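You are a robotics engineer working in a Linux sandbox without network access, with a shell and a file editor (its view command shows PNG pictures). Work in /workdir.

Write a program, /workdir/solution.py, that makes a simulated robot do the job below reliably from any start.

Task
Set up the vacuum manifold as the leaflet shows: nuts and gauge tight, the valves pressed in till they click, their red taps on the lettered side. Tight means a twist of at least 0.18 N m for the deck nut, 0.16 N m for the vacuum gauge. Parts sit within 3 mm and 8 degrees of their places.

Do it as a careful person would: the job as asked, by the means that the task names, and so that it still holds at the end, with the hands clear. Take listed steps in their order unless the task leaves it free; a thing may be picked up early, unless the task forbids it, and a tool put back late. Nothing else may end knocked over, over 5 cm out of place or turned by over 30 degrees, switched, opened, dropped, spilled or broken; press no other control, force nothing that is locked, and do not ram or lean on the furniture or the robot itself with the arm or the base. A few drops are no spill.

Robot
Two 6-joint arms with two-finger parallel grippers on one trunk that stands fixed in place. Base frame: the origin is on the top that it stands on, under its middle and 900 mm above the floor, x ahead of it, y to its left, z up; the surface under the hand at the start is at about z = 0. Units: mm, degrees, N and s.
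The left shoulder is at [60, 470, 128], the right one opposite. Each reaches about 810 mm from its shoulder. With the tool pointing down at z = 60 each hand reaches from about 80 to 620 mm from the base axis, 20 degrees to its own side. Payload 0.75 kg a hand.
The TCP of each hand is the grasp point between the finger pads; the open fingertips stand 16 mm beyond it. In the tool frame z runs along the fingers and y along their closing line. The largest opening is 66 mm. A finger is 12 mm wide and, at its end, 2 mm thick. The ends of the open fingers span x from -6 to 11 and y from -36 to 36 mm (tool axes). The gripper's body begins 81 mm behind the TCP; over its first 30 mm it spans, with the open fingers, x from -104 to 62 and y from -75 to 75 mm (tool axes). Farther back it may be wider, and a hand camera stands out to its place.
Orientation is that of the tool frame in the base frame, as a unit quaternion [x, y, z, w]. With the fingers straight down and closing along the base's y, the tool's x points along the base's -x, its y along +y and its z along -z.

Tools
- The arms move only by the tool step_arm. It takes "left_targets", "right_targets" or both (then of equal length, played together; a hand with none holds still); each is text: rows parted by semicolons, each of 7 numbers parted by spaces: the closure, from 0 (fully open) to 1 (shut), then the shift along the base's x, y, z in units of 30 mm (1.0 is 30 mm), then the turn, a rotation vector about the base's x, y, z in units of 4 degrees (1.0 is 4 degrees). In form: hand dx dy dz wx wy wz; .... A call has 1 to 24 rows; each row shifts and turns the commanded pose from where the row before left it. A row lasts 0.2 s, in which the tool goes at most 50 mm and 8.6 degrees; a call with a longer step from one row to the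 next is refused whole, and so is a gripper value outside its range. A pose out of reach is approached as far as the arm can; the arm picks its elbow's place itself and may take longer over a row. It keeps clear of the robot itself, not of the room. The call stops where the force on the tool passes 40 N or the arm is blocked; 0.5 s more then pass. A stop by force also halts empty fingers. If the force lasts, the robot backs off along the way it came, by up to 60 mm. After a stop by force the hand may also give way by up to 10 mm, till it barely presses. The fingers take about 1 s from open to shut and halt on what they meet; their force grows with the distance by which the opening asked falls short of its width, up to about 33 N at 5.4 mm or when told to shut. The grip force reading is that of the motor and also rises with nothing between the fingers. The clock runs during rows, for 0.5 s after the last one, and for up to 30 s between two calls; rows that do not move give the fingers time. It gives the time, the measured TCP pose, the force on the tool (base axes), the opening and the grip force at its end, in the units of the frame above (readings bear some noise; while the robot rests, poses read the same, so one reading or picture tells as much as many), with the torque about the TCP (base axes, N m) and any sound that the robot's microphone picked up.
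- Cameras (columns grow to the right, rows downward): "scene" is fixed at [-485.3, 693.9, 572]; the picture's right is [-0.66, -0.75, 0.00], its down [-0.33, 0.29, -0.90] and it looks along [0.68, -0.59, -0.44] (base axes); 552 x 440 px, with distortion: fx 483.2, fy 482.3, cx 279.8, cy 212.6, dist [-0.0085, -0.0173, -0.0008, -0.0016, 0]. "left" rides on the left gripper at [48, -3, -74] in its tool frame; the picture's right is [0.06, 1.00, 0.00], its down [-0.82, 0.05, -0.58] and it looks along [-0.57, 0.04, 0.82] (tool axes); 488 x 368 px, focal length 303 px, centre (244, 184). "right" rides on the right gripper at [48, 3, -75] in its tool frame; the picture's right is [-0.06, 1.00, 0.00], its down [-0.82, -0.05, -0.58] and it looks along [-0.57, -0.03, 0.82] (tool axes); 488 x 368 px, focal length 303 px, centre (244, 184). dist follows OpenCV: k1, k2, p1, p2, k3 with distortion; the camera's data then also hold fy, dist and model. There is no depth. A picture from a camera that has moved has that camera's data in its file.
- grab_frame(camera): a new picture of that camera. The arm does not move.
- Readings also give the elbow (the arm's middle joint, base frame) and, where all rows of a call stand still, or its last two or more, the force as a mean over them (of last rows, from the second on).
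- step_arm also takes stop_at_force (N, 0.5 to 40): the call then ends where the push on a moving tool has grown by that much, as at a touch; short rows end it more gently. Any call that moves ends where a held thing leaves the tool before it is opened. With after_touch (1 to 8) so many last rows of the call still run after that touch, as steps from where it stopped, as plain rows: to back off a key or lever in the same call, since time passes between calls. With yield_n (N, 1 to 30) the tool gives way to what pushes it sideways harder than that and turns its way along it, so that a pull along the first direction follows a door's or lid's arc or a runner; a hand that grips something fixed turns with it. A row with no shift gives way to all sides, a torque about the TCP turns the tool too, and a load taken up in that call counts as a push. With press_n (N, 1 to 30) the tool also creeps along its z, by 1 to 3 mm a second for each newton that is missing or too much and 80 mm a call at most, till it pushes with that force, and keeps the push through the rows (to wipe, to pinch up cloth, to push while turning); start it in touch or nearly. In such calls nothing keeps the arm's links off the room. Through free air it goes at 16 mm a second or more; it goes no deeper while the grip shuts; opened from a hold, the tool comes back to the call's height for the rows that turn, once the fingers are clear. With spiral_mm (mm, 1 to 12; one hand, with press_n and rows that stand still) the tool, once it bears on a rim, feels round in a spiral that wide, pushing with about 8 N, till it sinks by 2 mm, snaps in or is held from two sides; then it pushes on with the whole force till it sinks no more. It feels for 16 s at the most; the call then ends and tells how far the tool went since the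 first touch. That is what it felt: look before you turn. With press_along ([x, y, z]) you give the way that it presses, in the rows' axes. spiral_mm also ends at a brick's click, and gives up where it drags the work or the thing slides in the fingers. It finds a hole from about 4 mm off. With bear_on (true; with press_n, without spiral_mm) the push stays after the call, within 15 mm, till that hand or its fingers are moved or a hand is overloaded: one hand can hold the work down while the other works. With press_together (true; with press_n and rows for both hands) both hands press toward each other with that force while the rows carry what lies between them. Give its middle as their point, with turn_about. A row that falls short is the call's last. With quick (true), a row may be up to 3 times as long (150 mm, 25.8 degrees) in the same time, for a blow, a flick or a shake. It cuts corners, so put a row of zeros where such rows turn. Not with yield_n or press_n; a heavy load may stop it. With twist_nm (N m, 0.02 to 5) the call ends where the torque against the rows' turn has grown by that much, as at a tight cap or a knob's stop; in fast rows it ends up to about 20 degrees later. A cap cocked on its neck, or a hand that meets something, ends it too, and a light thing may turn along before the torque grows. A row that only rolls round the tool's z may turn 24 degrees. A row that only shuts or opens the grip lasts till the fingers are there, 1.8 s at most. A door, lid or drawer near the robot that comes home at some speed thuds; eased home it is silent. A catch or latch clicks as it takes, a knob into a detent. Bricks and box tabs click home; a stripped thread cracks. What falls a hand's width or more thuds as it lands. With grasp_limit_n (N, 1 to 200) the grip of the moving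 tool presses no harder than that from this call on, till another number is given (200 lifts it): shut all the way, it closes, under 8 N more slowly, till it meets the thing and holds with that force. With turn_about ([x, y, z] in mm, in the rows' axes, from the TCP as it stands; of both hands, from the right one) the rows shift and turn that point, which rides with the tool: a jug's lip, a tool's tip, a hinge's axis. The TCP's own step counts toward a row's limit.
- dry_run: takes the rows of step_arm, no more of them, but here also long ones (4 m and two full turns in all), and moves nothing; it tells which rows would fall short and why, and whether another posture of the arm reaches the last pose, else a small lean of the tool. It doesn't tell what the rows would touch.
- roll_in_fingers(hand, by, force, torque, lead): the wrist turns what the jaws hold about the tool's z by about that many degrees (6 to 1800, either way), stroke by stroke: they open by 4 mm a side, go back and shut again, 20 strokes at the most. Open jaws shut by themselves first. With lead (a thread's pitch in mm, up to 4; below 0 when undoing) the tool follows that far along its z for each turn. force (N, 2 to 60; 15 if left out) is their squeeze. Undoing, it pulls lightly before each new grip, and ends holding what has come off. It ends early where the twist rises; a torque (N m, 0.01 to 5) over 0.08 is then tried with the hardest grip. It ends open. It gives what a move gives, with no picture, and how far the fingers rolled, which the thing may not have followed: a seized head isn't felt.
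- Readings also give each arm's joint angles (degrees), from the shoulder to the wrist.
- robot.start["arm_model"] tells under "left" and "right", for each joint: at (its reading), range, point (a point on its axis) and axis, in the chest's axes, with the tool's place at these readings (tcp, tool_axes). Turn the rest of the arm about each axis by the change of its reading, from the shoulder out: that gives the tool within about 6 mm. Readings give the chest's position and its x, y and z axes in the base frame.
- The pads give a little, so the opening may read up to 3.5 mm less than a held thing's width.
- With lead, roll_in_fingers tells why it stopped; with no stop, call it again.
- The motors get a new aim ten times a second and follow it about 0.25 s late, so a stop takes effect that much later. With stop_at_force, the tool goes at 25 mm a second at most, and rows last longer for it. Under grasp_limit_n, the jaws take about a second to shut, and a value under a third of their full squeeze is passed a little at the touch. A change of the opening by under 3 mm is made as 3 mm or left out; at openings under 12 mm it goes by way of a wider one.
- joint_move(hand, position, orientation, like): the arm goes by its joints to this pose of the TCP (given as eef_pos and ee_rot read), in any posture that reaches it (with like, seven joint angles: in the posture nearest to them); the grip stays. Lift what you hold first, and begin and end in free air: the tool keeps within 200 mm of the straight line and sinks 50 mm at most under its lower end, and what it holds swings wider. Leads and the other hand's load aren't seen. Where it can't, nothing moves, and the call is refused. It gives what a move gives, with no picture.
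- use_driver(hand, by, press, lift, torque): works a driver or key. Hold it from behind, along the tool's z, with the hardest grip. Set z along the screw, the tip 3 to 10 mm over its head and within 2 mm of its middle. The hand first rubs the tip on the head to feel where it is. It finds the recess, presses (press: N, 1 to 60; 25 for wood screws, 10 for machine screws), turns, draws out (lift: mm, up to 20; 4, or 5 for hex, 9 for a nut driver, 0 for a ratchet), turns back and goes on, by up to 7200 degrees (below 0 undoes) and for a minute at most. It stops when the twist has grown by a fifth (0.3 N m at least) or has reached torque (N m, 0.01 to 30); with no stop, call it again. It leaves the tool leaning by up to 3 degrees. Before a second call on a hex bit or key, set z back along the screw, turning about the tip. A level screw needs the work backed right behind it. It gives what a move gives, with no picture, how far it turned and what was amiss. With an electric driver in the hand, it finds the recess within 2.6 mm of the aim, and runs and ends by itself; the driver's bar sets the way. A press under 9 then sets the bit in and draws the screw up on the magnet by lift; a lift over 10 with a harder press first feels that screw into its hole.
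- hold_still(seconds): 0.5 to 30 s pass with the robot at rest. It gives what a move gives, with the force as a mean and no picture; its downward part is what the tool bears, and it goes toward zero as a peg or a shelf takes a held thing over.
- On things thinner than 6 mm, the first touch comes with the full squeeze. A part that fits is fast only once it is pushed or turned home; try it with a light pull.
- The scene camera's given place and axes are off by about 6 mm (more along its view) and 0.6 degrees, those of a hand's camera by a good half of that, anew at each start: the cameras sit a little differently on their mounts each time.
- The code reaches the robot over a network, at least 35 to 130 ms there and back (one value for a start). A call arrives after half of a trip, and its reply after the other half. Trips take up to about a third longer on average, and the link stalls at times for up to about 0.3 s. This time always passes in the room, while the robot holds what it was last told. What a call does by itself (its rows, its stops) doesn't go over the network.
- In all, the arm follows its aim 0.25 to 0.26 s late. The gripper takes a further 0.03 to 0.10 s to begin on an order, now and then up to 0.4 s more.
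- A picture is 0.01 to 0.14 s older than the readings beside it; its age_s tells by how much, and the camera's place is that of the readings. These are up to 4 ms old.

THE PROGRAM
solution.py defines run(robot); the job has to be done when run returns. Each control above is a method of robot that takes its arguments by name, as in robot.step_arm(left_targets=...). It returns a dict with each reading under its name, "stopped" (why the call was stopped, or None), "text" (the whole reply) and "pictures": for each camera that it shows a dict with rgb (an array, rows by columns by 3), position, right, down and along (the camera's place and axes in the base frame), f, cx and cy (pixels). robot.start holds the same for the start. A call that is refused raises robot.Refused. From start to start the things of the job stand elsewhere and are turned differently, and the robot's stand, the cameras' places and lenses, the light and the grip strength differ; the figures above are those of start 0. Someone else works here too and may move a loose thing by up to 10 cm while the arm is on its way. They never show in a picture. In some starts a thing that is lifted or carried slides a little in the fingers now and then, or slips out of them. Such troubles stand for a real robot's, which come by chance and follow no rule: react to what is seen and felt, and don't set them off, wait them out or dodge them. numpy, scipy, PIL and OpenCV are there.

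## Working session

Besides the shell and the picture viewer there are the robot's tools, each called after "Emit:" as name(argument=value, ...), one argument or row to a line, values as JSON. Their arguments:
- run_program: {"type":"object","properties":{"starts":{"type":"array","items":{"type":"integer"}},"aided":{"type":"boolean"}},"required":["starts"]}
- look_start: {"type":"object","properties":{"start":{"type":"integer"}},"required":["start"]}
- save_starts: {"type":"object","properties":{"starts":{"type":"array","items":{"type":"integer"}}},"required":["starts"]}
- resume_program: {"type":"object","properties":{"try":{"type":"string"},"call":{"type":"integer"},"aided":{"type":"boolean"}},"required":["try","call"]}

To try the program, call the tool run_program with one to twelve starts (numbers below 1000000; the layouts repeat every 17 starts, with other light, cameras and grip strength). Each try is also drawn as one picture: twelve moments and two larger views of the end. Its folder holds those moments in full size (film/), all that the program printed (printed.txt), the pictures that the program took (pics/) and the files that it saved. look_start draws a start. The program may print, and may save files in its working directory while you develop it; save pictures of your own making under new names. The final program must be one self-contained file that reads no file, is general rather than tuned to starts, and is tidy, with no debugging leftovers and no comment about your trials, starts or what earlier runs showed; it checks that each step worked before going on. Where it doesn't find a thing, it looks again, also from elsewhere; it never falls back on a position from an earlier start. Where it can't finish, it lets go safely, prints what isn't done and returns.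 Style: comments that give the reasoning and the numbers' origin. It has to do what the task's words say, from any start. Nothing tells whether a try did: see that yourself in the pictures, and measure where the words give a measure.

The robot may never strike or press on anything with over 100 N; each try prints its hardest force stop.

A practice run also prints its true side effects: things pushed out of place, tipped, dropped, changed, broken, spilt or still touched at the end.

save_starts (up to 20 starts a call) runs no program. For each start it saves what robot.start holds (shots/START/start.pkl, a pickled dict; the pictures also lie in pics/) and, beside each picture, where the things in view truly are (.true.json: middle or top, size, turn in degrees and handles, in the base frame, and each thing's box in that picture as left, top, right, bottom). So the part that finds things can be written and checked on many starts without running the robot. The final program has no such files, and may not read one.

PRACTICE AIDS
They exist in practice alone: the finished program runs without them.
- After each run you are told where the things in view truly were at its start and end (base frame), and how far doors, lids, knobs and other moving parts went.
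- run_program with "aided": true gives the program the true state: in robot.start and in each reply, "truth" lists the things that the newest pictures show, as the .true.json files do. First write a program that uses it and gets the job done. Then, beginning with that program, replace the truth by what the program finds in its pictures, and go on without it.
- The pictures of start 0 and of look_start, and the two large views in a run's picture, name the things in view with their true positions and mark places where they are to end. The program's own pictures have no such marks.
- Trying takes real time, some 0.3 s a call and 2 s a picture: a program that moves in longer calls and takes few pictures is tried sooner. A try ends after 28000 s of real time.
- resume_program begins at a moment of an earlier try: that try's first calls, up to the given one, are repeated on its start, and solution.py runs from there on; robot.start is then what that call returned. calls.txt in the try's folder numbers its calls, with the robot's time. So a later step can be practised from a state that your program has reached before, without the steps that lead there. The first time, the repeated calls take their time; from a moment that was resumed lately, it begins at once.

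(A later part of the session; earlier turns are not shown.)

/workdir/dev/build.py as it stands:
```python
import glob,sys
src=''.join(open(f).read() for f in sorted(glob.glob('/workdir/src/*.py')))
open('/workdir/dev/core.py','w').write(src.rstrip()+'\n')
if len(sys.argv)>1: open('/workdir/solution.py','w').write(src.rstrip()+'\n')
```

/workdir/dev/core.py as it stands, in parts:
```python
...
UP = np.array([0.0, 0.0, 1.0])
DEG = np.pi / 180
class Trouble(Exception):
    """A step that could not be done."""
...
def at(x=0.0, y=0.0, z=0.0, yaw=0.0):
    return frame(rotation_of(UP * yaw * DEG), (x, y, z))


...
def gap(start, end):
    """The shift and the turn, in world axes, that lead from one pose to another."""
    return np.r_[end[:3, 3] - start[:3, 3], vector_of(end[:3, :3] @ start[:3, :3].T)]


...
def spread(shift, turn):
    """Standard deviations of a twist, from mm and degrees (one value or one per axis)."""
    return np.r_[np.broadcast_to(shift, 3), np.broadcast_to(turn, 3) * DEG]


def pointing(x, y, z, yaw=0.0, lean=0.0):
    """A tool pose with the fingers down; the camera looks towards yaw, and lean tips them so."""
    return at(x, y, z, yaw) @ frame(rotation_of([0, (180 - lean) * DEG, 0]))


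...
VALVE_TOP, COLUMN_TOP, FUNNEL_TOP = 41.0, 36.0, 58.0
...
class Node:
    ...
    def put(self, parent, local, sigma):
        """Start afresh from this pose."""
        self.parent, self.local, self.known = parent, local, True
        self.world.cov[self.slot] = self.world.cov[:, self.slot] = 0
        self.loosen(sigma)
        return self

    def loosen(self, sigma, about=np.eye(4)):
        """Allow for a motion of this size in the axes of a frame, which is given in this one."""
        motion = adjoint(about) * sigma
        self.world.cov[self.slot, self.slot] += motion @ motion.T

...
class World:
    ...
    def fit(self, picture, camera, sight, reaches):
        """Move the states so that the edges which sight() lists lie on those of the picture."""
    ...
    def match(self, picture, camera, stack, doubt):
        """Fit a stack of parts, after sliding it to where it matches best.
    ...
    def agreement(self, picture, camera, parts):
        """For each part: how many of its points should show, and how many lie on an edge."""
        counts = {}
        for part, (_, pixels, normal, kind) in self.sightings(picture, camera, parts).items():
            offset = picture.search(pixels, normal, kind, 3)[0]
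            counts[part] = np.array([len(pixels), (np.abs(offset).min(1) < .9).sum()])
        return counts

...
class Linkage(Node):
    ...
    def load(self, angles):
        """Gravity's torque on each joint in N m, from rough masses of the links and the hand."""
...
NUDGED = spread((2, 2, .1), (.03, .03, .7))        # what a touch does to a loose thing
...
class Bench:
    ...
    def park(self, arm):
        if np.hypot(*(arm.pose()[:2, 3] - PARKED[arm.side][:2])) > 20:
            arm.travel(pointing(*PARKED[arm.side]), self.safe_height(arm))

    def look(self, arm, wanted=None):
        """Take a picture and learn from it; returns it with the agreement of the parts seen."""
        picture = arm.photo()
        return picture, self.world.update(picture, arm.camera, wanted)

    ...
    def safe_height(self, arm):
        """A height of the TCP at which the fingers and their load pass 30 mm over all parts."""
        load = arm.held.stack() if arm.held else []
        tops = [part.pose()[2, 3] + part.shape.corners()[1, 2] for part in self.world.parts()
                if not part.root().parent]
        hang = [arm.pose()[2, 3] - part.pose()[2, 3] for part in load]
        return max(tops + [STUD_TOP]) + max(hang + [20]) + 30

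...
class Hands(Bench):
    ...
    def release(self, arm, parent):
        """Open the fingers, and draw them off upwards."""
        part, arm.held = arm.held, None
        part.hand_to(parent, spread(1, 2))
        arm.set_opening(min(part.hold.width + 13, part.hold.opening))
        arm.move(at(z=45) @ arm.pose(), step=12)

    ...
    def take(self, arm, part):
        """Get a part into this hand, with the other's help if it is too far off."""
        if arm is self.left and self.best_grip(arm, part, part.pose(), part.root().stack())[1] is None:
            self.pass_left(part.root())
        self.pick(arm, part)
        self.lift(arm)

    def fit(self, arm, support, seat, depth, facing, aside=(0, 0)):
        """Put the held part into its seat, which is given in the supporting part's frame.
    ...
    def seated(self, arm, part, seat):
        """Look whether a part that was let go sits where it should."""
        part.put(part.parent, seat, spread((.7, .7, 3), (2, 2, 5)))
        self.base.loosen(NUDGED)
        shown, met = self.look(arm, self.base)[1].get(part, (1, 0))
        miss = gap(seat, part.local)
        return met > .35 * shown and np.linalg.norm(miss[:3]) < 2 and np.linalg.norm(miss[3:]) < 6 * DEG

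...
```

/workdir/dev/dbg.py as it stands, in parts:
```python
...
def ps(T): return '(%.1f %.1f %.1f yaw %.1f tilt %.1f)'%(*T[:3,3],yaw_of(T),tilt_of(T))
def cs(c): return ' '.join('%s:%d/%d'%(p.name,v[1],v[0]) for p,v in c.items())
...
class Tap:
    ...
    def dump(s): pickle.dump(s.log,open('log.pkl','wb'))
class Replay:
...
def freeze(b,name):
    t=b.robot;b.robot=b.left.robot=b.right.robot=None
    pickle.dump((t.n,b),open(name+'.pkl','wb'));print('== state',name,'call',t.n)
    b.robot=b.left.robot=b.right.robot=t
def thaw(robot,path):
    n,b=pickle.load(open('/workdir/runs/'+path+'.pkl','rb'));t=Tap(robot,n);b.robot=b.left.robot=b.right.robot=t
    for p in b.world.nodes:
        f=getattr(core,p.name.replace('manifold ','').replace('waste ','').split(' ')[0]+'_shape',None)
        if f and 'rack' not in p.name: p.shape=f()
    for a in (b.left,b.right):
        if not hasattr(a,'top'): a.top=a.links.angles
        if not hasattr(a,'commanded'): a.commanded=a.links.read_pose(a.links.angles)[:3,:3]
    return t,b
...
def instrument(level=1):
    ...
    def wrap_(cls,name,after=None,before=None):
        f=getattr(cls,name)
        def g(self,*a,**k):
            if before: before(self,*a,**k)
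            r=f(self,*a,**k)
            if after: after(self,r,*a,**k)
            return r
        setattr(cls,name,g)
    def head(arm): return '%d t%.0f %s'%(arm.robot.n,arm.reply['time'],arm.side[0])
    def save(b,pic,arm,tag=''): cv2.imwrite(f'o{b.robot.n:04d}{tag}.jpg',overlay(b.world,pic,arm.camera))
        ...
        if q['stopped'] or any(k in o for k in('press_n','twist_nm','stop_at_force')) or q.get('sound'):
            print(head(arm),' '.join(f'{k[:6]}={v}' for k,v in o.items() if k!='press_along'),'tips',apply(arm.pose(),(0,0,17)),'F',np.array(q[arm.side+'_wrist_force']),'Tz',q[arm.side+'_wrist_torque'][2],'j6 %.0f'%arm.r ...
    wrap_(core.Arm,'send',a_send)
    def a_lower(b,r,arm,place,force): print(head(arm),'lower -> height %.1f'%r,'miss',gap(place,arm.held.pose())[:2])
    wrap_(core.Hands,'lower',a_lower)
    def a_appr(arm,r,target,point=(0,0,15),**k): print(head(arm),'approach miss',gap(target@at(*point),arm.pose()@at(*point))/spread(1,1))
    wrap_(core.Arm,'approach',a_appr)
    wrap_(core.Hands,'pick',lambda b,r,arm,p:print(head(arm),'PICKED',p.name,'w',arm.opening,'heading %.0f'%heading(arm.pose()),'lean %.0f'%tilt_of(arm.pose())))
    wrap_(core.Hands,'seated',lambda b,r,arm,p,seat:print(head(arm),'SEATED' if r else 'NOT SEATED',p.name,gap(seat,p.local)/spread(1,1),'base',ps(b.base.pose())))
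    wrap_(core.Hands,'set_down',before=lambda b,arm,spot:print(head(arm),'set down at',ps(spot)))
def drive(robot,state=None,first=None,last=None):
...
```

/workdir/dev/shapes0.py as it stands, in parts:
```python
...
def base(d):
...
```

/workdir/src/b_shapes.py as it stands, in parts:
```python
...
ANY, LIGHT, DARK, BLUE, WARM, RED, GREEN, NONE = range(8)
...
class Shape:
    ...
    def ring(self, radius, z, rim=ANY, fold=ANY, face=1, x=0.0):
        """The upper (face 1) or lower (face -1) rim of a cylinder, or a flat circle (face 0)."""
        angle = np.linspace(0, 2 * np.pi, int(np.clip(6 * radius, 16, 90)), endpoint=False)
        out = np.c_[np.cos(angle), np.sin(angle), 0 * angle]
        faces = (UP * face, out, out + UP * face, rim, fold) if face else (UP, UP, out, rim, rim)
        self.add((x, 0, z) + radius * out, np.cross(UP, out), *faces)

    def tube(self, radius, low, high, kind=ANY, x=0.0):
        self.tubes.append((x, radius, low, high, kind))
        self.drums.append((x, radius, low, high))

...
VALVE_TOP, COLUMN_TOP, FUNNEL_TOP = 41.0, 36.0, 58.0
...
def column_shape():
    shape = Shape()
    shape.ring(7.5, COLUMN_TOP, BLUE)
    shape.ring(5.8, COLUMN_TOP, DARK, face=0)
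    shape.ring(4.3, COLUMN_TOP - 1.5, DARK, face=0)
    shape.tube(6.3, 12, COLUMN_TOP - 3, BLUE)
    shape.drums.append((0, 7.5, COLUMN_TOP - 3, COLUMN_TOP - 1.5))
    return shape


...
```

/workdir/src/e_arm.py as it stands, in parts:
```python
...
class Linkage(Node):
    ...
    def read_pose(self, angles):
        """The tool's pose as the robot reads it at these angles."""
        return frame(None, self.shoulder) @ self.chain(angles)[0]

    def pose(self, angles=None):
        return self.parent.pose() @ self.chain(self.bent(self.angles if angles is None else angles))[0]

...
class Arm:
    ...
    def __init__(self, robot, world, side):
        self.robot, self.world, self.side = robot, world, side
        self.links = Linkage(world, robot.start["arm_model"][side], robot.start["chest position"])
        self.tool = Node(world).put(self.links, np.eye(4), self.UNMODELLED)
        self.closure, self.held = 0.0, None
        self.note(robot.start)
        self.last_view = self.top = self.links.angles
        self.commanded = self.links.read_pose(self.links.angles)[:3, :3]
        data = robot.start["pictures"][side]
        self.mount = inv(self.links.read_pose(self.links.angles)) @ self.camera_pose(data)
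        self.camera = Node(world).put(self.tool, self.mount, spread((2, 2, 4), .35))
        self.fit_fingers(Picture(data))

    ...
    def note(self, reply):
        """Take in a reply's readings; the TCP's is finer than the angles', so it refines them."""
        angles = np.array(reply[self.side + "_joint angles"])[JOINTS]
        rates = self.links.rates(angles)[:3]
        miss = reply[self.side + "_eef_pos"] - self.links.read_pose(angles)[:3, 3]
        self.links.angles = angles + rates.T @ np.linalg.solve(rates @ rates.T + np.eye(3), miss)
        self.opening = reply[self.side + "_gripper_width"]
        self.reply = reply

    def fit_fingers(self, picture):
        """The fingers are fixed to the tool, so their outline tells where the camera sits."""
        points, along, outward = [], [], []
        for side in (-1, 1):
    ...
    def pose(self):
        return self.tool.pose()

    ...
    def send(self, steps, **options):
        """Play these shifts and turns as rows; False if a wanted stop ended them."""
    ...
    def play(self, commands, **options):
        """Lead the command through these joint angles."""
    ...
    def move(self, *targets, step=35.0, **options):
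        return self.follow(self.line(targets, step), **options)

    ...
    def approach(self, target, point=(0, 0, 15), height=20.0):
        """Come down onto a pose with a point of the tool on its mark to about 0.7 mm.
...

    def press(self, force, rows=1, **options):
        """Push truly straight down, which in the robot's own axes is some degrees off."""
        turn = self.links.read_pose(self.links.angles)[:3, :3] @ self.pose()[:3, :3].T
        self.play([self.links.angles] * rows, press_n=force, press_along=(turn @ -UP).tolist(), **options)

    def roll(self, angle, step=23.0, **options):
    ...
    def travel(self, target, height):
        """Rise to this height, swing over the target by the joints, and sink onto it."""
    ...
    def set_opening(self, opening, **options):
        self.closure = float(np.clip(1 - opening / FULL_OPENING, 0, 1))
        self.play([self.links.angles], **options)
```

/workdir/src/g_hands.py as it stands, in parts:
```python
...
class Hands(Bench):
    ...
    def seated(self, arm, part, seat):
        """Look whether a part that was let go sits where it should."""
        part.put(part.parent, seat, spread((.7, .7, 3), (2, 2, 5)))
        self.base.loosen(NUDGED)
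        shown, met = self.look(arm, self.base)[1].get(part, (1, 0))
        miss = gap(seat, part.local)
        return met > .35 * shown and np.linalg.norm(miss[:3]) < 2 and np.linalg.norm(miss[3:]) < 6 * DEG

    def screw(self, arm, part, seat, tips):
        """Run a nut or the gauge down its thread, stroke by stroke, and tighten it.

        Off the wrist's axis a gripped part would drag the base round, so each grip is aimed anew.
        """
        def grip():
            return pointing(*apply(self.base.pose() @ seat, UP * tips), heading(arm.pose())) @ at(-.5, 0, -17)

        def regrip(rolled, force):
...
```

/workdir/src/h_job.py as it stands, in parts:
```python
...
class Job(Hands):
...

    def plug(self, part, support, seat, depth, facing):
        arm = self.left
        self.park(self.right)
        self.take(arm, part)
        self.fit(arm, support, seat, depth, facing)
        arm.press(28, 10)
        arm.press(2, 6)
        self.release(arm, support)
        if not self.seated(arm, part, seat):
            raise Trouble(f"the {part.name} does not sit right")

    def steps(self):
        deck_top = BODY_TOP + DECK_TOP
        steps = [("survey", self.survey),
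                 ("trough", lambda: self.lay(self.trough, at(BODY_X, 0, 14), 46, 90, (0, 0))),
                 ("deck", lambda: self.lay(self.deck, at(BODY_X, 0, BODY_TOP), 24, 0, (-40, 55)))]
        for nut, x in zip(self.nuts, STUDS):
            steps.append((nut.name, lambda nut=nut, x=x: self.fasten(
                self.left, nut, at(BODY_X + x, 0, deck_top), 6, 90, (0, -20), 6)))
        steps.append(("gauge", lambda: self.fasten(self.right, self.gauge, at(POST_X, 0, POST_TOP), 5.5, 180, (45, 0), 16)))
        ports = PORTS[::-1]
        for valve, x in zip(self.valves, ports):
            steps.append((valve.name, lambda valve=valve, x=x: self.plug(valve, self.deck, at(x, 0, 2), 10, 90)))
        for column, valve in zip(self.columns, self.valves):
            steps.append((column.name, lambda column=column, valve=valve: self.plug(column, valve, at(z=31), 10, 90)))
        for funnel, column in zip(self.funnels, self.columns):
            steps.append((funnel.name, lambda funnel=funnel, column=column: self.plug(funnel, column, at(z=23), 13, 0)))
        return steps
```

```bash
cd /workdir && cat runs/030_start0/log.txt
```

```text
===== valve 3
705 t1154 l look vrack:124/127 v3:105/112 v4:90/103 c2:101/102 c3:78/84 base:83/85
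707 t1156 l look vrack:98/100 v3:112/147 v4:99/132 c2:89/89 c3:111/118
712 t1162 l approach miss [-0.13 -0.63  0.05 -0.    0.02 -0.39]
713 t1164 l stop_a=12 tips [304.16 470.75  31.78] F [ 1.8 -0.4  4. ] Tz -0.02 j6 6 w 32.2  
715 t1166 l PICKED valve 3 w 12.6 heading -6 lean 0
717 t1168 l hold valve 3:67/112 in tool [ 3.06  0.42 40.36] tilt 1.6 w 12.6
719 t1171 l hold valve 3:66/113 in tool [ 3.32  0.47 40.46] tilt 2.3 w 12.6
720 t1171 l look base:109/110 deck:456/477 n1:92/118 n2:21/49 v1:130/151 v2:123/142 v3:71/113
722 t1173 l hold valve 3:64/113 in tool [ 3.41  0.49 40.52] tilt 2.6 w 12.6
727 t1180 l approach miss [ 0.51  0.56 -0.79  0.04  0.02 -0.06]
728 t1182 l stop_a=6 tips [277.91 200.55  92.4 ] F [-1.6  1.4 -6.4] Tz -0.04 j6 -37 w 12.6 row 4: F  
729 t1184 l stop_a=6 tips [277.7  200.66  92.2 ] F [-1.3  3.5 -7.4] Tz -0.03 j6 -37 w 12.6 row 5: F  
729 t1184 l lower -> height 6.3 miss [-1.08  0.56]
730 t1186 l press_=28 tips [281.45 199.4   79.55] F [-4.   5.7 27.8] Tz -0.01 j6 -37 w 12.2  heard: snap
731 t1188 l press_=2 tips [281.15 199.57  79.08] F [0.4 2.4 4.8] Tz -0.01 j6 -37 w 12.0  
734 t1191 l look base:205/215 deck:408/426 n1:97/136 v1:146/167 v2:129/157 v3:116/149
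734 t1191 l SEATED valve 3 [ 0.13 -0.4   0.86 -0.82 -1.06 -2.43] base (263.9 153.8 -0.3 yaw -105.5 tilt 0.2)
== state valve3 call 734
===== valve 4
737 t1196 l look vrack:122/122 v4:102/115 c3:99/99 c4:80/87
739 t1197 l look vrack:87/93 v4:89/148 c3:84/84 c4:103/111
744 t1204 l approach miss [-0.5  -0.01  0.17  0.06 -0.15  0.01]
745 t1206 l stop_a=12 tips [350.04 465.35  32.92] F [ 1.8 -0.4  4.5] Tz 0.04 j6 5 w 32.0  
747 t1208 l PICKED valve 4 w 12.6 heading -7 lean 0
749 t1209 l hold valve 4:77/110 in tool [ 4.89 -0.12 41.1 ] tilt 0.6 w 12.6
751 t1213 l hold valve 4:77/111 in tool [ 5.08 -0.08 41.05] tilt 0.8 w 12.6
752 t1213 l look base:69/74 deck:367/393 n1:104/126 v1:10/13 v2:132/152 v3:125/147 v4:80/111
754 t1216 l hold valve 4:79/110 in tool [ 4.93 -0.1  41.01] tilt 0.5 w 12.6
759 t1222 l approach miss [-0.2  -0.13 -0.12  0.   -0.45 -0.14]
760 t1224 l stop_a=6 tips [291.17 238.    92.96] F [-0.6 -0.5 -5.1] Tz -0.05 j6 -30 w 12.6 row 5: F  
761 t1226 l stop_a=6 tips [290.39 238.51  93.14] F [-2.2  0.8 -4.9] Tz 0.02 j6 -30 w 12.6 row 5: F  
761 t1226 l lower -> height 6.8 miss [-1.15  0.22]
762 t1228 l press_=28 tips [295.47 236.99  83.05] F [-3.8  4.4 28.8] Tz 0.05 j6 -30 w 12.2  
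763 t1230 l press_=2 tips [294.64 237.65  82.2 ] F [ 2.3 -0.9  5. ] Tz -0.01 j6 -30 w 12.0  
766 t1233 l look base:151/166 deck:291/309 n1:94/128 v2:145/163 v3:119/155 v4:65/148
766 t1233 l NOT SEATED valve 4 [-0.05  0.64  2.46 -0.24 -0.92 -3.43] base (263.8 153.7 -0.4 yaw -105.4 tilt 0.2)
TROUBLE the valve 4 does not sit right
769 t1238 l look vrack:174/184 c1:84/87 c2:69/72
771 t1240 l look vrack:162/163 c1:108/109 c2:44/45
776 t1247 l approach miss [ 0.54 -0.34  1.05 -0.07 -0.31  0.25]
777 t1248 l stop_a=12 tips [219.47 527.34  25.73] F [ 1.  -1.   4.5] Tz 0.06 j6 -4 w 32.0  
779 t1250 l PICKED column 1 w 11.2 heading 23 lean 1
781 t1252 l hold column 1:49/60 in tool [ 1.95 -0.34 34.08] tilt 0.9 w 11.2
== state c1held call 781
783 t1258 l hold column 1:37/60 in tool [ 1.99 -0.31 34.09] tilt 0.9 w 11.2
784 t1258 l look base:240/264 deck:399/437 gauge:129/191 n2:73/108 v1:112/124 v2:112/121 v3:112/129 v4:64/137 c1:37/60
786 t1260 l hold column 1:38/60 in tool [ 1.98 -0.26 34.2 ] tilt 1.0 w 11.2
791 t1266 l approach miss [ 0.13  1.01  1.45 -0.51 -0.4   0.02]
796 t1272 l approach miss [-0.03 -0.48  0.74 -0.14  0.03  0.07]
797 t1274 l stop_a=6 tips [255.42 123.5  110.27] F [-0.8  2.8 -2.5] Tz -0.03 j6 -44 w 11.0 row 7: F  
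797 t1274 l lower -> height -0.2 miss [-1.18  0.1 ]
798 t1276 l press_=4 tips [255.85 122.96 110.09] F [-0.9  1.1  1.7] Tz -0.01 j6 -44 w 11.0  
799 t1278 l press_=1 tips [255.65 123.2  110.07] F [ 0.9 -0.6  7.1] Tz -0.01 j6 -44 w 11.0  
height over valve [ 0.46 -0.81 30.56]
800 t1278 l look base:288/308 deck:299/311 gauge:49/102 n2:90/133 v1:43/71 v2:141/158 v3:146/164 c1:38/57
height over valve [ 0.38 -0.87 30.68]
801 t1281 l press_=10 tips [256.09 122.48 110.22] F [ 0.3  0.1 12.8] Tz 0.03 j6 -44 w 11.0  
802 t1283 l press_=1 tips [255.64 123.33 110.19] F [-0.1  0.2  4.3] Tz 0.01 j6 -44 w 11.0  
height over valve [ 0.34 -0.83 30.67]
803 t1283 l look base:284/307 deck:304/314 gauge:55/107 n2:91/133 v1:51/73 v2:141/157 v3:147/164 c1:38/56
height over valve [ 0.23 -0.82 30.68]
806 t1286 l look base:290/306 deck:376/404 gauge:123/178 n2:80/119 v1:64/77 v2:118/136 v3:124/140 v4:48/80 c1:86/110
[ 0.12 -0.64 30.62]
```

```bash
cd /workdir && ls runs/030_start0/*.jpg | tr '\n' ' '; python - <<'E'
import pickle,cv2,numpy as np
log=pickle.load(open('/workdir/runs/030_start0/log.pkl','rb'))
ims=[]
for n in (734,766,784,800,806,769):
    r=log[n-702][2];im=r['pictures']['left']['rgb'][::-1,::-1,::-1]
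    im=(np.clip(im/255.,0,1)**.7*255).astype(np.uint8)
    ims.append(cv2.resize(im[60:310,110:380],None,fx=2.2,fy=2.2,interpolation=cv2.INTER_CUBIC))
cv2.imwrite('dev/m.png',np.vstack([np.hstack(ims[:3]),np.hstack(ims[3:])]))
E
```

```text
runs/030_start0/o0705.jpg runs/030_start0/o0707.jpg runs/030_start0/o0717h.jpg runs/030_start0/o0719h.jpg runs/030_start0/o0720.jpg runs/030_start0/o0722h.jpg runs/030_start0/o0734.jpg runs/030_start0/o0737.jpg runs/030_start0/o0739.jpg runs/030_start0/o0749h.jpg runs/030_start0/o0751h.jpg runs/030_start0/o0752.jpg runs/030_start0/o0754h.jpg runs/030_start0/o0766.jpg runs/030_start0/o0769.jpg runs/030_start0/o0771.jpg runs/030_start0/o0781h.jpg runs/030_start0/o0783h.jpg runs/030_start0/o0784.jpg runs/030_start0/o0786h.jpg runs/030_start0/o0800.jpg runs/030_start0/o0803.jpg runs/030_start0/o0806.jpg 
```

View /workdir/dev/m.png

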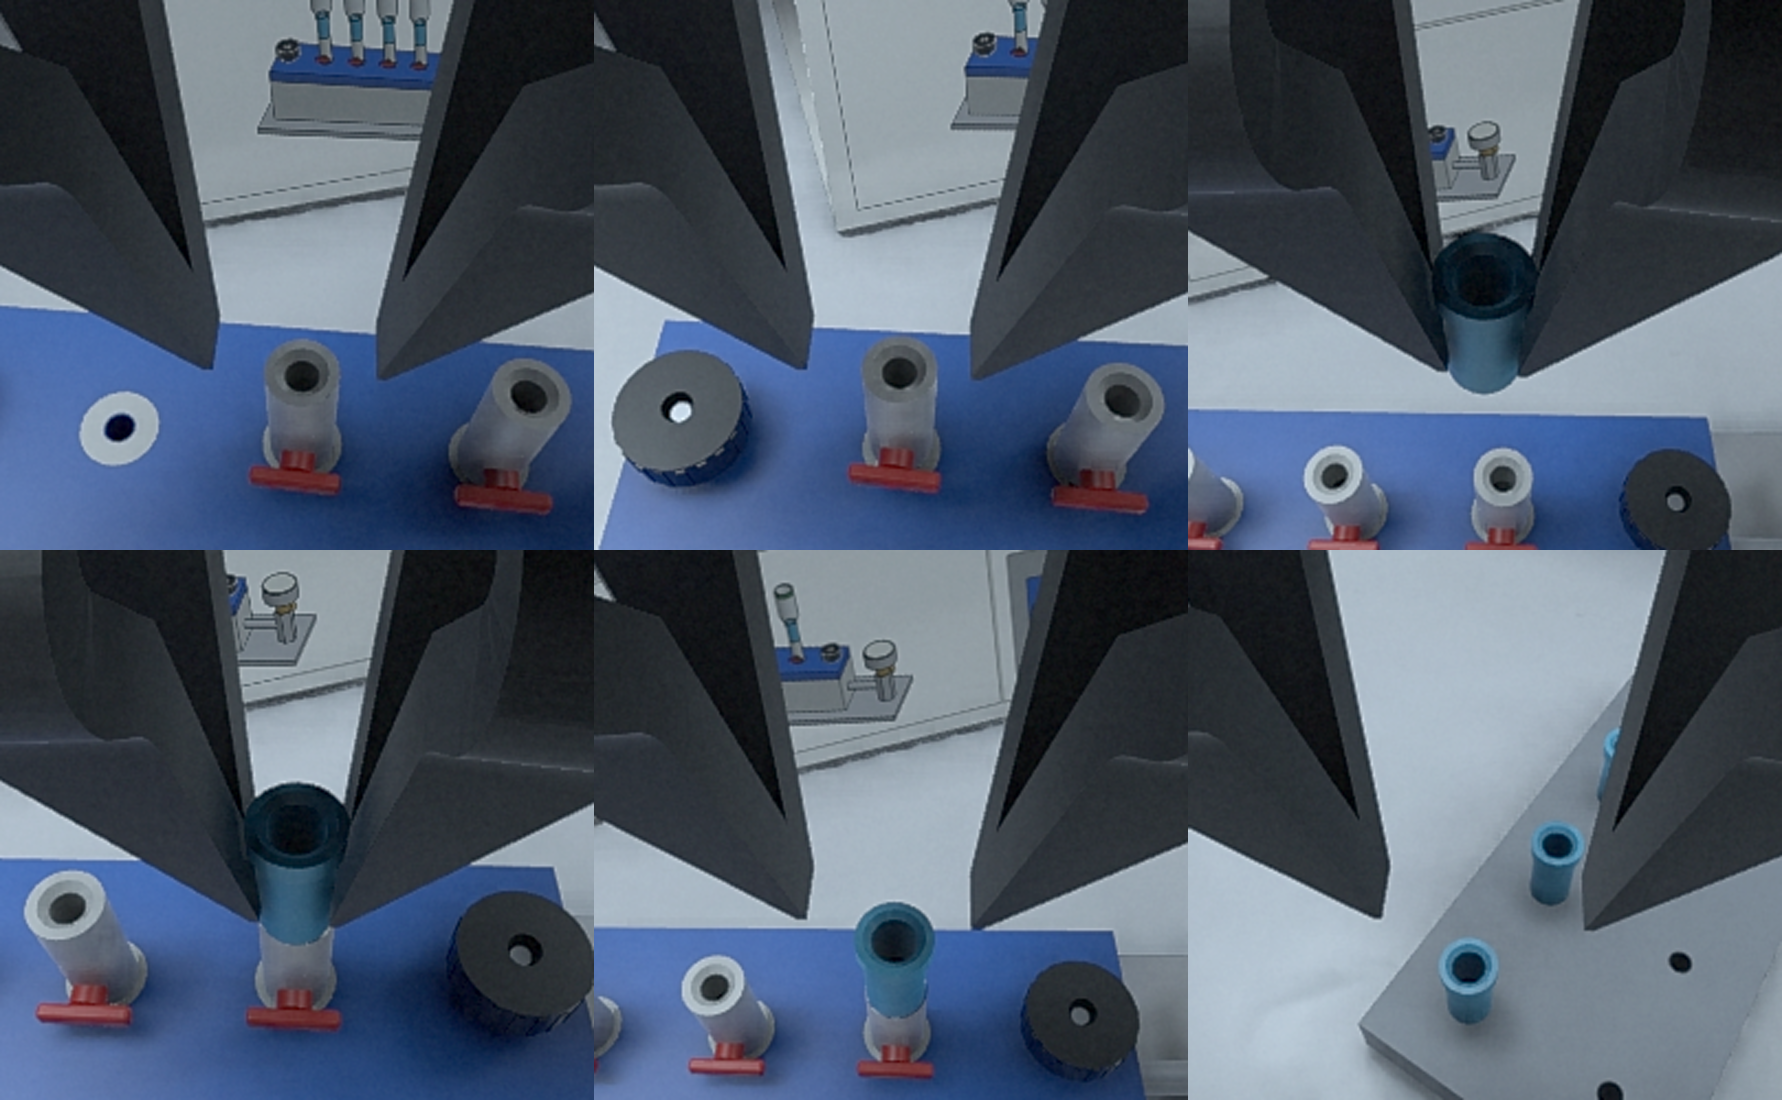

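```bash
cd /workdir && python - <<'E'
import pickle
log=pickle.load(open('/workdir/runs/030_start0/log.pkl','rb'))
r=log[730-702][2];print({k:v for k,v in r.items() if k not in('text','pictures')});print(r['text'])
E
python - <<'E'
p='/workdir/src/e_arm.py';s=open(p).read()
s=s.replace("self.closure, self.held = 0.0, None\n","self.closure, self.held, self.heard = 0.0, None, \"\"\n")
s=s.replace("""        self.reply = reply

""","""        self.reply = reply
        self.heard += reply["text"].partition("heard:")[2].partition("\\n")[0]

""")
s=s.replace('''    def press(self, force, rows=1, **options):
        """Push truly straight down, which in the robot's own axes is some degrees off."""
        turn = self.links.read_pose(self.links.angles)[:3, :3] @ self.pose()[:3, :3].T
        self.play([self.links.angles] * rows, press_n=force, press_along=(turn @ -UP).tolist(), **options)
''','''    def press(self, force):
        """Push truly straight down, which in the robot's own axes is some degrees off.

        The push is eased off again, or the soft arm would lunge when the fingers open.
        """
        turn = self.links.read_pose(self.links.angles)[:3, :3] @ self.pose()[:3, :3].T
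        for push, rows in ((force, 10), (2, 6)):
            self.send([np.zeros(6)] * rows, press_n=push, press_along=(turn @ -UP).tolist())
''')
open(p,'w').write(s)
p='/workdir/src/h_job.py';s=open(p).read()
a=s.index("    def plug(");b=s.index("    def steps(")
s=s[:a]+'''    def click_in(self, valve, seat):
        arm = self.left
        self.park(self.right)
        if valve.parent is not self.deck:
            self.take(arm, valve)
            self.fit(arm, self.deck, seat, 10, 90)
            arm.heard = ""
            arm.press(25)
            self.release(arm, self.deck)
        for _ in range(4):
            if self.seated(arm, valve, seat) and "snap" in arm.heard:
                return
            # The smooth valve slides in the pads at about 25 N, so go on with the tips on its rim.
            arm.set_opening(6)
            arm.approach(valve.pose() @ pointing(0, 0, VALVE_TOP + 2, 90) @ at(-2.4, 0, -17))
            arm.press(30)
            arm.move(at(z=30) @ arm.pose(), step=12)
            arm.set_opening(valve.hold.opening)
        raise Trouble(f"the {valve.name} does not click")

    def plug(self, part, support, seat, depth, facing):
        arm = self.left
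        self.park(self.right)
        self.take(arm, part)
        self.fit(arm, support, seat, depth, facing)
        arm.press(6)
        self.release(arm, support)
        if not self.seated(arm, part, seat):
            raise Trouble(f"the {part.name} does not sit right")

'''+s[b:]
s=s.replace("self.plug(valve, self.deck, at(x, 0, 2), 10, 90)","self.click_in(valve, at(x, 0, 2))")
open(p,'w').write(s)
p='/workdir/dev/dbg.py';s=open(p).read()
s=s.replace("        if not hasattr(a,'top')","        if not hasattr(a,'heard'): a.heard=''\n        if not hasattr(a,'top')")
open(p,'w').write(s)
E
python dev/build.py; cat > solution.py <<'E'
import sys; sys.path.insert(0,'/workdir/dev')
from dbg import *
def run(robot):
    sys.stdout=open('log.txt','w',buffering=1)
    instrument();t,b=thaw(robot,'030_start0/c1held')
    L=b.left;S=dict(b.steps())
    try:
        c=b.columns[0];v=b.valves[0]
        b.fit(L,v,at(z=31),10,90);L.press(6);b.release(L,v);b.seated(L,c,at(z=31))
        L.travel(b.valves[3].pose()@pointing(0,0,52,90),b.safe_height(L))
        S['valve 4']()
        for k in (2,3,4): S['column %d'%k]();freeze(b,'c%d'%k)
        b.take(L,b.funnels[0]);freeze(b,'f1held')
    except Trouble as e: print('TROUBLE',e)
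    finally: t.dump()
E
```

```text
{'stopped': None, 'time': 1186.2, 'left_eef_pos': [280.7, 206.8, 93.7], 'left_ee_rot': [0.142, 0.989, 0.004, 0.038], 'left_wrist_force': [-4.0, 5.7, 27.8], 'left_mean force': [-2.42, 4.4, 20.2], 'left_wrist_torque': [0.32, 0.28, -0.01], 'left_gripper_width': 12.2, 'left_gripper_force': 33.0, 'left_joint angles': [52.0, 1.0, 0.0, 115.5, -3.9, 60.6, 37.3], 'left_elbow': [100.0, 418.8, 426.9], 'right_eef_pos': [294.1, -382.4, 235.7], 'right_ee_rot': [-0.233, 0.972, -0.036, -0.018], 'right_wrist_force': [-0.7, -0.4, 0.5], 'right_mean force': [0.05, -0.04, -0.19], 'right_wrist_torque': [0.0, 0.04, 0.02], 'right_gripper_width': 56.4, 'right_gripper_force': 0.0, 'right_joint angles': [23.4, -18.9, 0.0, 108.3, -3.7, 93.4, -3.8], 'right_elbow': [22.2, -486.0, 431.0], "left joints allow a turn about the tool's z of": [210.0, -130.0], 'chest position': [-0.0, -0.0, 127.9], 'chest axes': [[1.0, 0.0, 0.0002], [0.0, 1.0, 0.0002], [-0.0002, -0.0002, 1.0]], 'heard': 'snap'}
time: 1186.2
left_eef_pos: [280.7, 206.8, 93.7]
left_ee_rot: [0.142, 0.989, 0.004, 0.038]
left_wrist_force: [-4.0, 5.7, 27.8]
left_mean force: [-2.42, 4.4, 20.2]
left_wrist_torque: [0.32, 0.28, -0.01]
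left_gripper_width: 12.2
left_gripper_force: 33.0
left_joint angles: [52.0, 1.0, 0.0, 115.5, -3.9, 60.6, 37.3]
left_elbow: [100.0, 418.8, 426.9]
right_eef_pos: [294.1, -382.4, 235.7]
right_ee_rot: [-0.233, 0.972, -0.036, -0.018]
right_wrist_force: [-0.7, -0.4, 0.5]
right_mean force: [0.05, -0.04, -0.19]
right_wrist_torque: [0.0, 0.04, 0.02]
right_gripper_width: 56.4
right_gripper_force: 0.0
right_joint angles: [23.4, -18.9, 0.0, 108.3, -3.7, 93.4, -3.8]
right_elbow: [22.2, -486.0, 431.0]
left joints allow a turn about the tool's z of: [210.0, -130.0]
chest position: [-0.0, -0.0, 127.9]
chest axes: [[1.0, 0.0, 0.0002], [0.0, 1.0, 0.0002], [-0.0002, -0.0002, 1.0]]
heard: snap
```

Emit:
resume_program(
  try="030_start0",
  call=781,
)

```text
start 0: the program ran to its end; ended at 1282 s after 20 calls; force stops 0; side effects: none; picture: runs/031_start0/film.png
truly, at the start (base frame, mm): manifold base middle [272.0, 159.0, 42.0], turned -104.0 degrees; waste trough middle [259.0, -90.0, 22.0], turned 28.0 degrees; manifold deck middle [290.0, 379.0, 6.0], turned -1.0 degrees; spin column middle [211.0, 528.0, 26.0], turned -97.0 degrees; column funnel middle [152.0, -205.0, 34.0], turned -92.0 degrees; spin column middle [255.0, 522.0, 26.0], turned -97.0 degrees; column funnel middle [197.0, -206.0, 34.0], turned -92.0 degrees; spin column middle [300.0, 517.0, 26.0], turned -97.0 degrees; column funnel middle [242.0, -207.0, 34.0], turned -92.0 degrees; spin column middle [345.0, 512.0, 26.0], turned -97.0 degrees; column funnel middle [287.0, -209.0, 34.0], turned -92.0 degrees; deck nut middle [96.0, -242.0, 8.0], turned -82.0 degrees; deck nut middle [226.0, -322.0, 8.0], turned -101.0 degrees; vacuum gauge middle [342.0, -308.0, 18.0], turned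 -58.0 degrees; luer valve middle [202.0, 483.0, 29.0], turned -97.0 degrees; luer valve middle [247.0, 478.0, 29.0], turned -97.0 degrees
truly, at the end (base frame, mm): manifold base middle [258.0, 154.0, 42.0], turned -105.0 degrees; manifold deck middle [266.0, 182.0, 66.0], turned 75.0 degrees; spin column middle [249.0, 125.0, 111.0], turned -134.0 degrees; column funnel middle [152.0, -205.0, 34.0], turned -92.0 degrees; spin column middle [255.0, 522.0, 26.0], turned -97.0 degrees; column funnel middle [197.0, -206.0, 34.0], turned -92.0 degrees; spin column middle [299.0, 517.0, 26.0], turned -97.0 degrees; column funnel middle [242.0, -207.0, 34.0], turned -92.0 degrees; spin column middle [344.0, 512.0, 26.0], turned -97.0 degrees; column funnel middle [287.0, -209.0, 34.0], turned -92.0 degrees; deck nut middle [294.0, 284.0, 80.0], turned -163.0 degrees; deck nut middle [239.0, 81.0, 80.0], turned -46.0 degrees; vacuum gauge middle [221.0, 17.0, 68.0], turned -41.0 degrees; luer valve middle [247.0, 125.0, 82.0], turned -106.0 degrees; luer valve middle [257.0, 164.0, 83.0], turned -107.0 degrees; luer valve middle [268.0, 202.0, 83.0], turned -108.0 degrees
```

```bash
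cd /workdir && cat runs/031_start0/log.txt
```

```text
783 t1258 l hold column 1:33/58 in tool [ 1.97 -0.26 34.06] tilt 0.9 w 11.2
784 t1258 l look base:238/265 deck:396/439 gauge:132/194 n2:74/110 v1:115/124 v2:104/119 v3:117/132 v4:64/136 c1:34/59
786 t1260 l hold column 1:36/59 in tool [ 2.   -0.21 34.17] tilt 1.0 w 11.2
791 t1266 l approach miss [-0.2  -0.14  3.4  -0.54 -0.54 -0.3 ]
792 t1269 l stop_a=6 tips [254.86 124.33 110.23] F [-2.3  4.5 -2.7] Tz -0.04 j6 -44 w 11.0 row 9: F  
792 t1269 l lower -> height -0.2 miss [-1.64  0.79]
793 t1271 l press_=6 tips [255.53 123.03 110.09] F [ 1.6 -1.8 17.2] Tz -0.03 j6 -44 w 11.0  
794 t1273 l press_=2 tips [254.97 123.89 110.06] F [-0.8  2.1  5.3] Tz -0.01 j6 -44 w 11.0  
797 t1276 l look base:284/303 deck:370/399 gauge:119/177 n2:84/117 v1:34/74 v2:117/132 v3:119/132 v4:53/74 c1:31/109
797 t1276 l NOT SEATED column 1 [ 0.06 -0.02 -0.25  0.41  0.07  0.01] base (263.3 153.8 -0.4 yaw -105.4 tilt 0.2)
799 t1279 l look base:199/211 deck:266/283 n1:85/124 v2:134/164 v3:82/116 v4:72/160
799 t1279 l NOT SEATED valve 4 [-0.27  0.63  2.76  0.25 -0.2  -3.24] base (263.8 153.8 -0.5 yaw -105.4 tilt 0.3)
TROUBLE the left arm: stopped in row 3 (left hand): the held thing left the tool; the commanded pose is now the measured one
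```

```bash
cd /workdir && python - <<'E'
import cv2,numpy as np
ims=[cv2.imread(f)[250:650,300:700] for f in ('runs/031_start0/o0797.jpg','runs/030_start0/o0806.jpg','runs/031_start0/o0786h.jpg')]
cv2.imwrite('dev/m.png',cv2.resize(np.hstack(ims),None,fx=1.5,fy=1.5,interpolation=cv2.INTER_CUBIC))
E
```

```text
(no output)
```

View /workdir/dev/m.png

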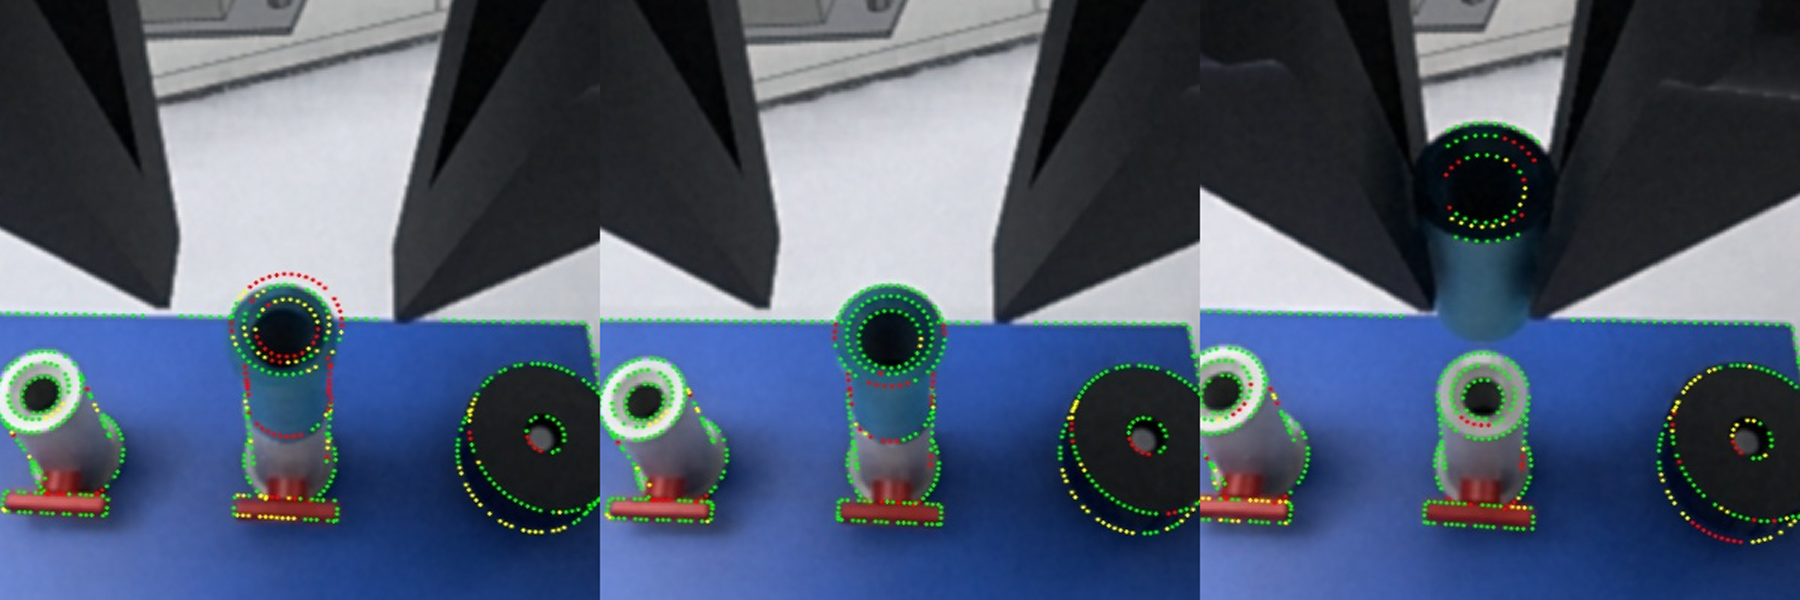

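```bash
cd /workdir && python - <<'E'
p='/workdir/src/b_shapes.py';s=open(p).read()
s=s.replace("    shape.tube(6.3, 12, COLUMN_TOP - 3, BLUE)\n","    shape.tube(6.3, 10, COLUMN_TOP - 3)\n    shape.ring(6.3, 10, face=-1)\n")
open(p,'w').write(s)
p='/workdir/src/g_hands.py';s=open(p).read()
a=s.index("        part.put(part.parent, seat, spread((.7, .7, 3), (2, 2, 5)))");b=s.index("    def screw(")
s=s[:a]+'''        part.known = False
        self.base.loosen(NUDGED)
        picture, counts = self.look(arm, self.base)
        part.put(part.parent, seat, spread((.7, .7, 3), (3, 3, 5)))
        found = self.base in counts and self.world.match(picture, arm.camera, [part], 4)
        miss = gap(seat, part.local)
        return found and np.linalg.norm(miss[:3]) < 2 and np.linalg.norm(miss[3:]) < 7 * DEG

'''+s[b:]
open(p,'w').write(s)
p='/workdir/src/h_job.py';s=open(p).read()
s=s.replace("""            arm.set_opening(6)
            arm.approach(valve.pose() @ pointing(0, 0, VALVE_TOP + 2, 90) @ at(-2.4, 0, -17))
""","""            rim = valve.pose() @ pointing(0, 0, VALVE_TOP + 2, 90) @ at(-2.4, 0, -17)
            arm.move(at(z=20) @ rim)
            arm.set_opening(6)
            arm.approach(rim)
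""")
open(p,'w').write(s)
p='/workdir/dev/dbg.py';s=open(p).read()
s=s.replace("""    wrap_(core.Hands,'seated',lambda b,r,arm,p,seat:print(head(arm),'SEATED' if r else 'NOT SEATED',p.name,gap(seat,p.local)/spread(1,1),'base',ps(b.base.pose())))
""","""    wrap_(core.Arm,'photo',lambda arm,pic:setattr(core,'_pic',pic))
    def a_seated(b,r,arm,p,seat):
        save(b,core._pic,arm,'s');print(head(arm),'SEATED' if r else 'NOT SEATED',cs(b.world.agreement(core._pic,arm.camera,[p])),gap(seat,p.local)/spread(1,1),'base',ps(b.base.pose()))
    wrap_(core.Hands,'seated',a_seated)
""")
open(p,'w').write(s)
E
python dev/build.py; sed -i 's/pointing(0,0,52,90)/pointing(0,0,68,90)/' solution.py
```

```text
(no output)
```

Emit:
resume_program(
  try="030_start0",
  call=781,
)

```text
start 0: the program ran to its end; ended at 1492 s after 171 calls; force stops 0; side effects: vm funnel0 is still touched; picture: runs/032_start0/film.png
truly, at the start (base frame, mm): manifold base middle [272.0, 159.0, 42.0], turned -104.0 degrees; waste trough middle [259.0, -90.0, 22.0], turned 28.0 degrees; manifold deck middle [290.0, 379.0, 6.0], turned -1.0 degrees; spin column middle [211.0, 528.0, 26.0], turned -97.0 degrees; column funnel middle [152.0, -205.0, 34.0], turned -92.0 degrees; spin column middle [255.0, 522.0, 26.0], turned -97.0 degrees; column funnel middle [197.0, -206.0, 34.0], turned -92.0 degrees; spin column middle [300.0, 517.0, 26.0], turned -97.0 degrees; column funnel middle [242.0, -207.0, 34.0], turned -92.0 degrees; spin column middle [345.0, 512.0, 26.0], turned -97.0 degrees; column funnel middle [287.0, -209.0, 34.0], turned -92.0 degrees; deck nut middle [96.0, -242.0, 8.0], turned -82.0 degrees; deck nut middle [226.0, -322.0, 8.0], turned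 -101.0 degrees; vacuum gauge middle [342.0, -308.0, 18.0], turned -58.0 degrees; luer valve middle [202.0, 483.0, 29.0], turned -97.0 degrees; luer valve middle [247.0, 478.0, 29.0], turned -97.0 degrees
truly, at the end (base frame, mm): manifold base middle [258.0, 154.0, 42.0], turned -105.0 degrees; manifold deck middle [265.0, 182.0, 66.0], turned 75.0 degrees; spin column middle [249.0, 124.0, 111.0], turned -134.0 degrees; column funnel middle [118.0, -80.0, 65.0], turned -89.0 degrees; spin column middle [260.0, 163.0, 111.0], turned -127.0 degrees; column funnel middle [164.0, -78.0, 34.0], turned -90.0 degrees; spin column middle [271.0, 201.0, 111.0], turned -126.0 degrees; column funnel middle [209.0, -78.0, 34.0], turned -90.0 degrees; column funnel middle [254.0, -78.0, 34.0], turned -90.0 degrees; deck nut middle [238.0, 81.0, 80.0], turned -46.0 degrees; vacuum gauge middle [221.0, 17.0, 68.0], turned -41.0 degrees; luer valve middle [247.0, 125.0, 83.0], turned -107.0 degrees; luer valve middle [257.0, 164.0, 82.0], turned -108.0 degrees; luer valve middle [268.0, 202.0, 83.0], turned -109.0 degrees; luer valve middle [278.0, 241.0, 83.0], turned -111.0 degrees; narrow parts block middle [187.0, -78.0, 9.0], turned -90.0 degrees
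truly, parts that move: tip box lid turns from 0 (shut) to 110 (open) degrees: -0 at the start, -0 to -0 on the way, -0 at the end
```

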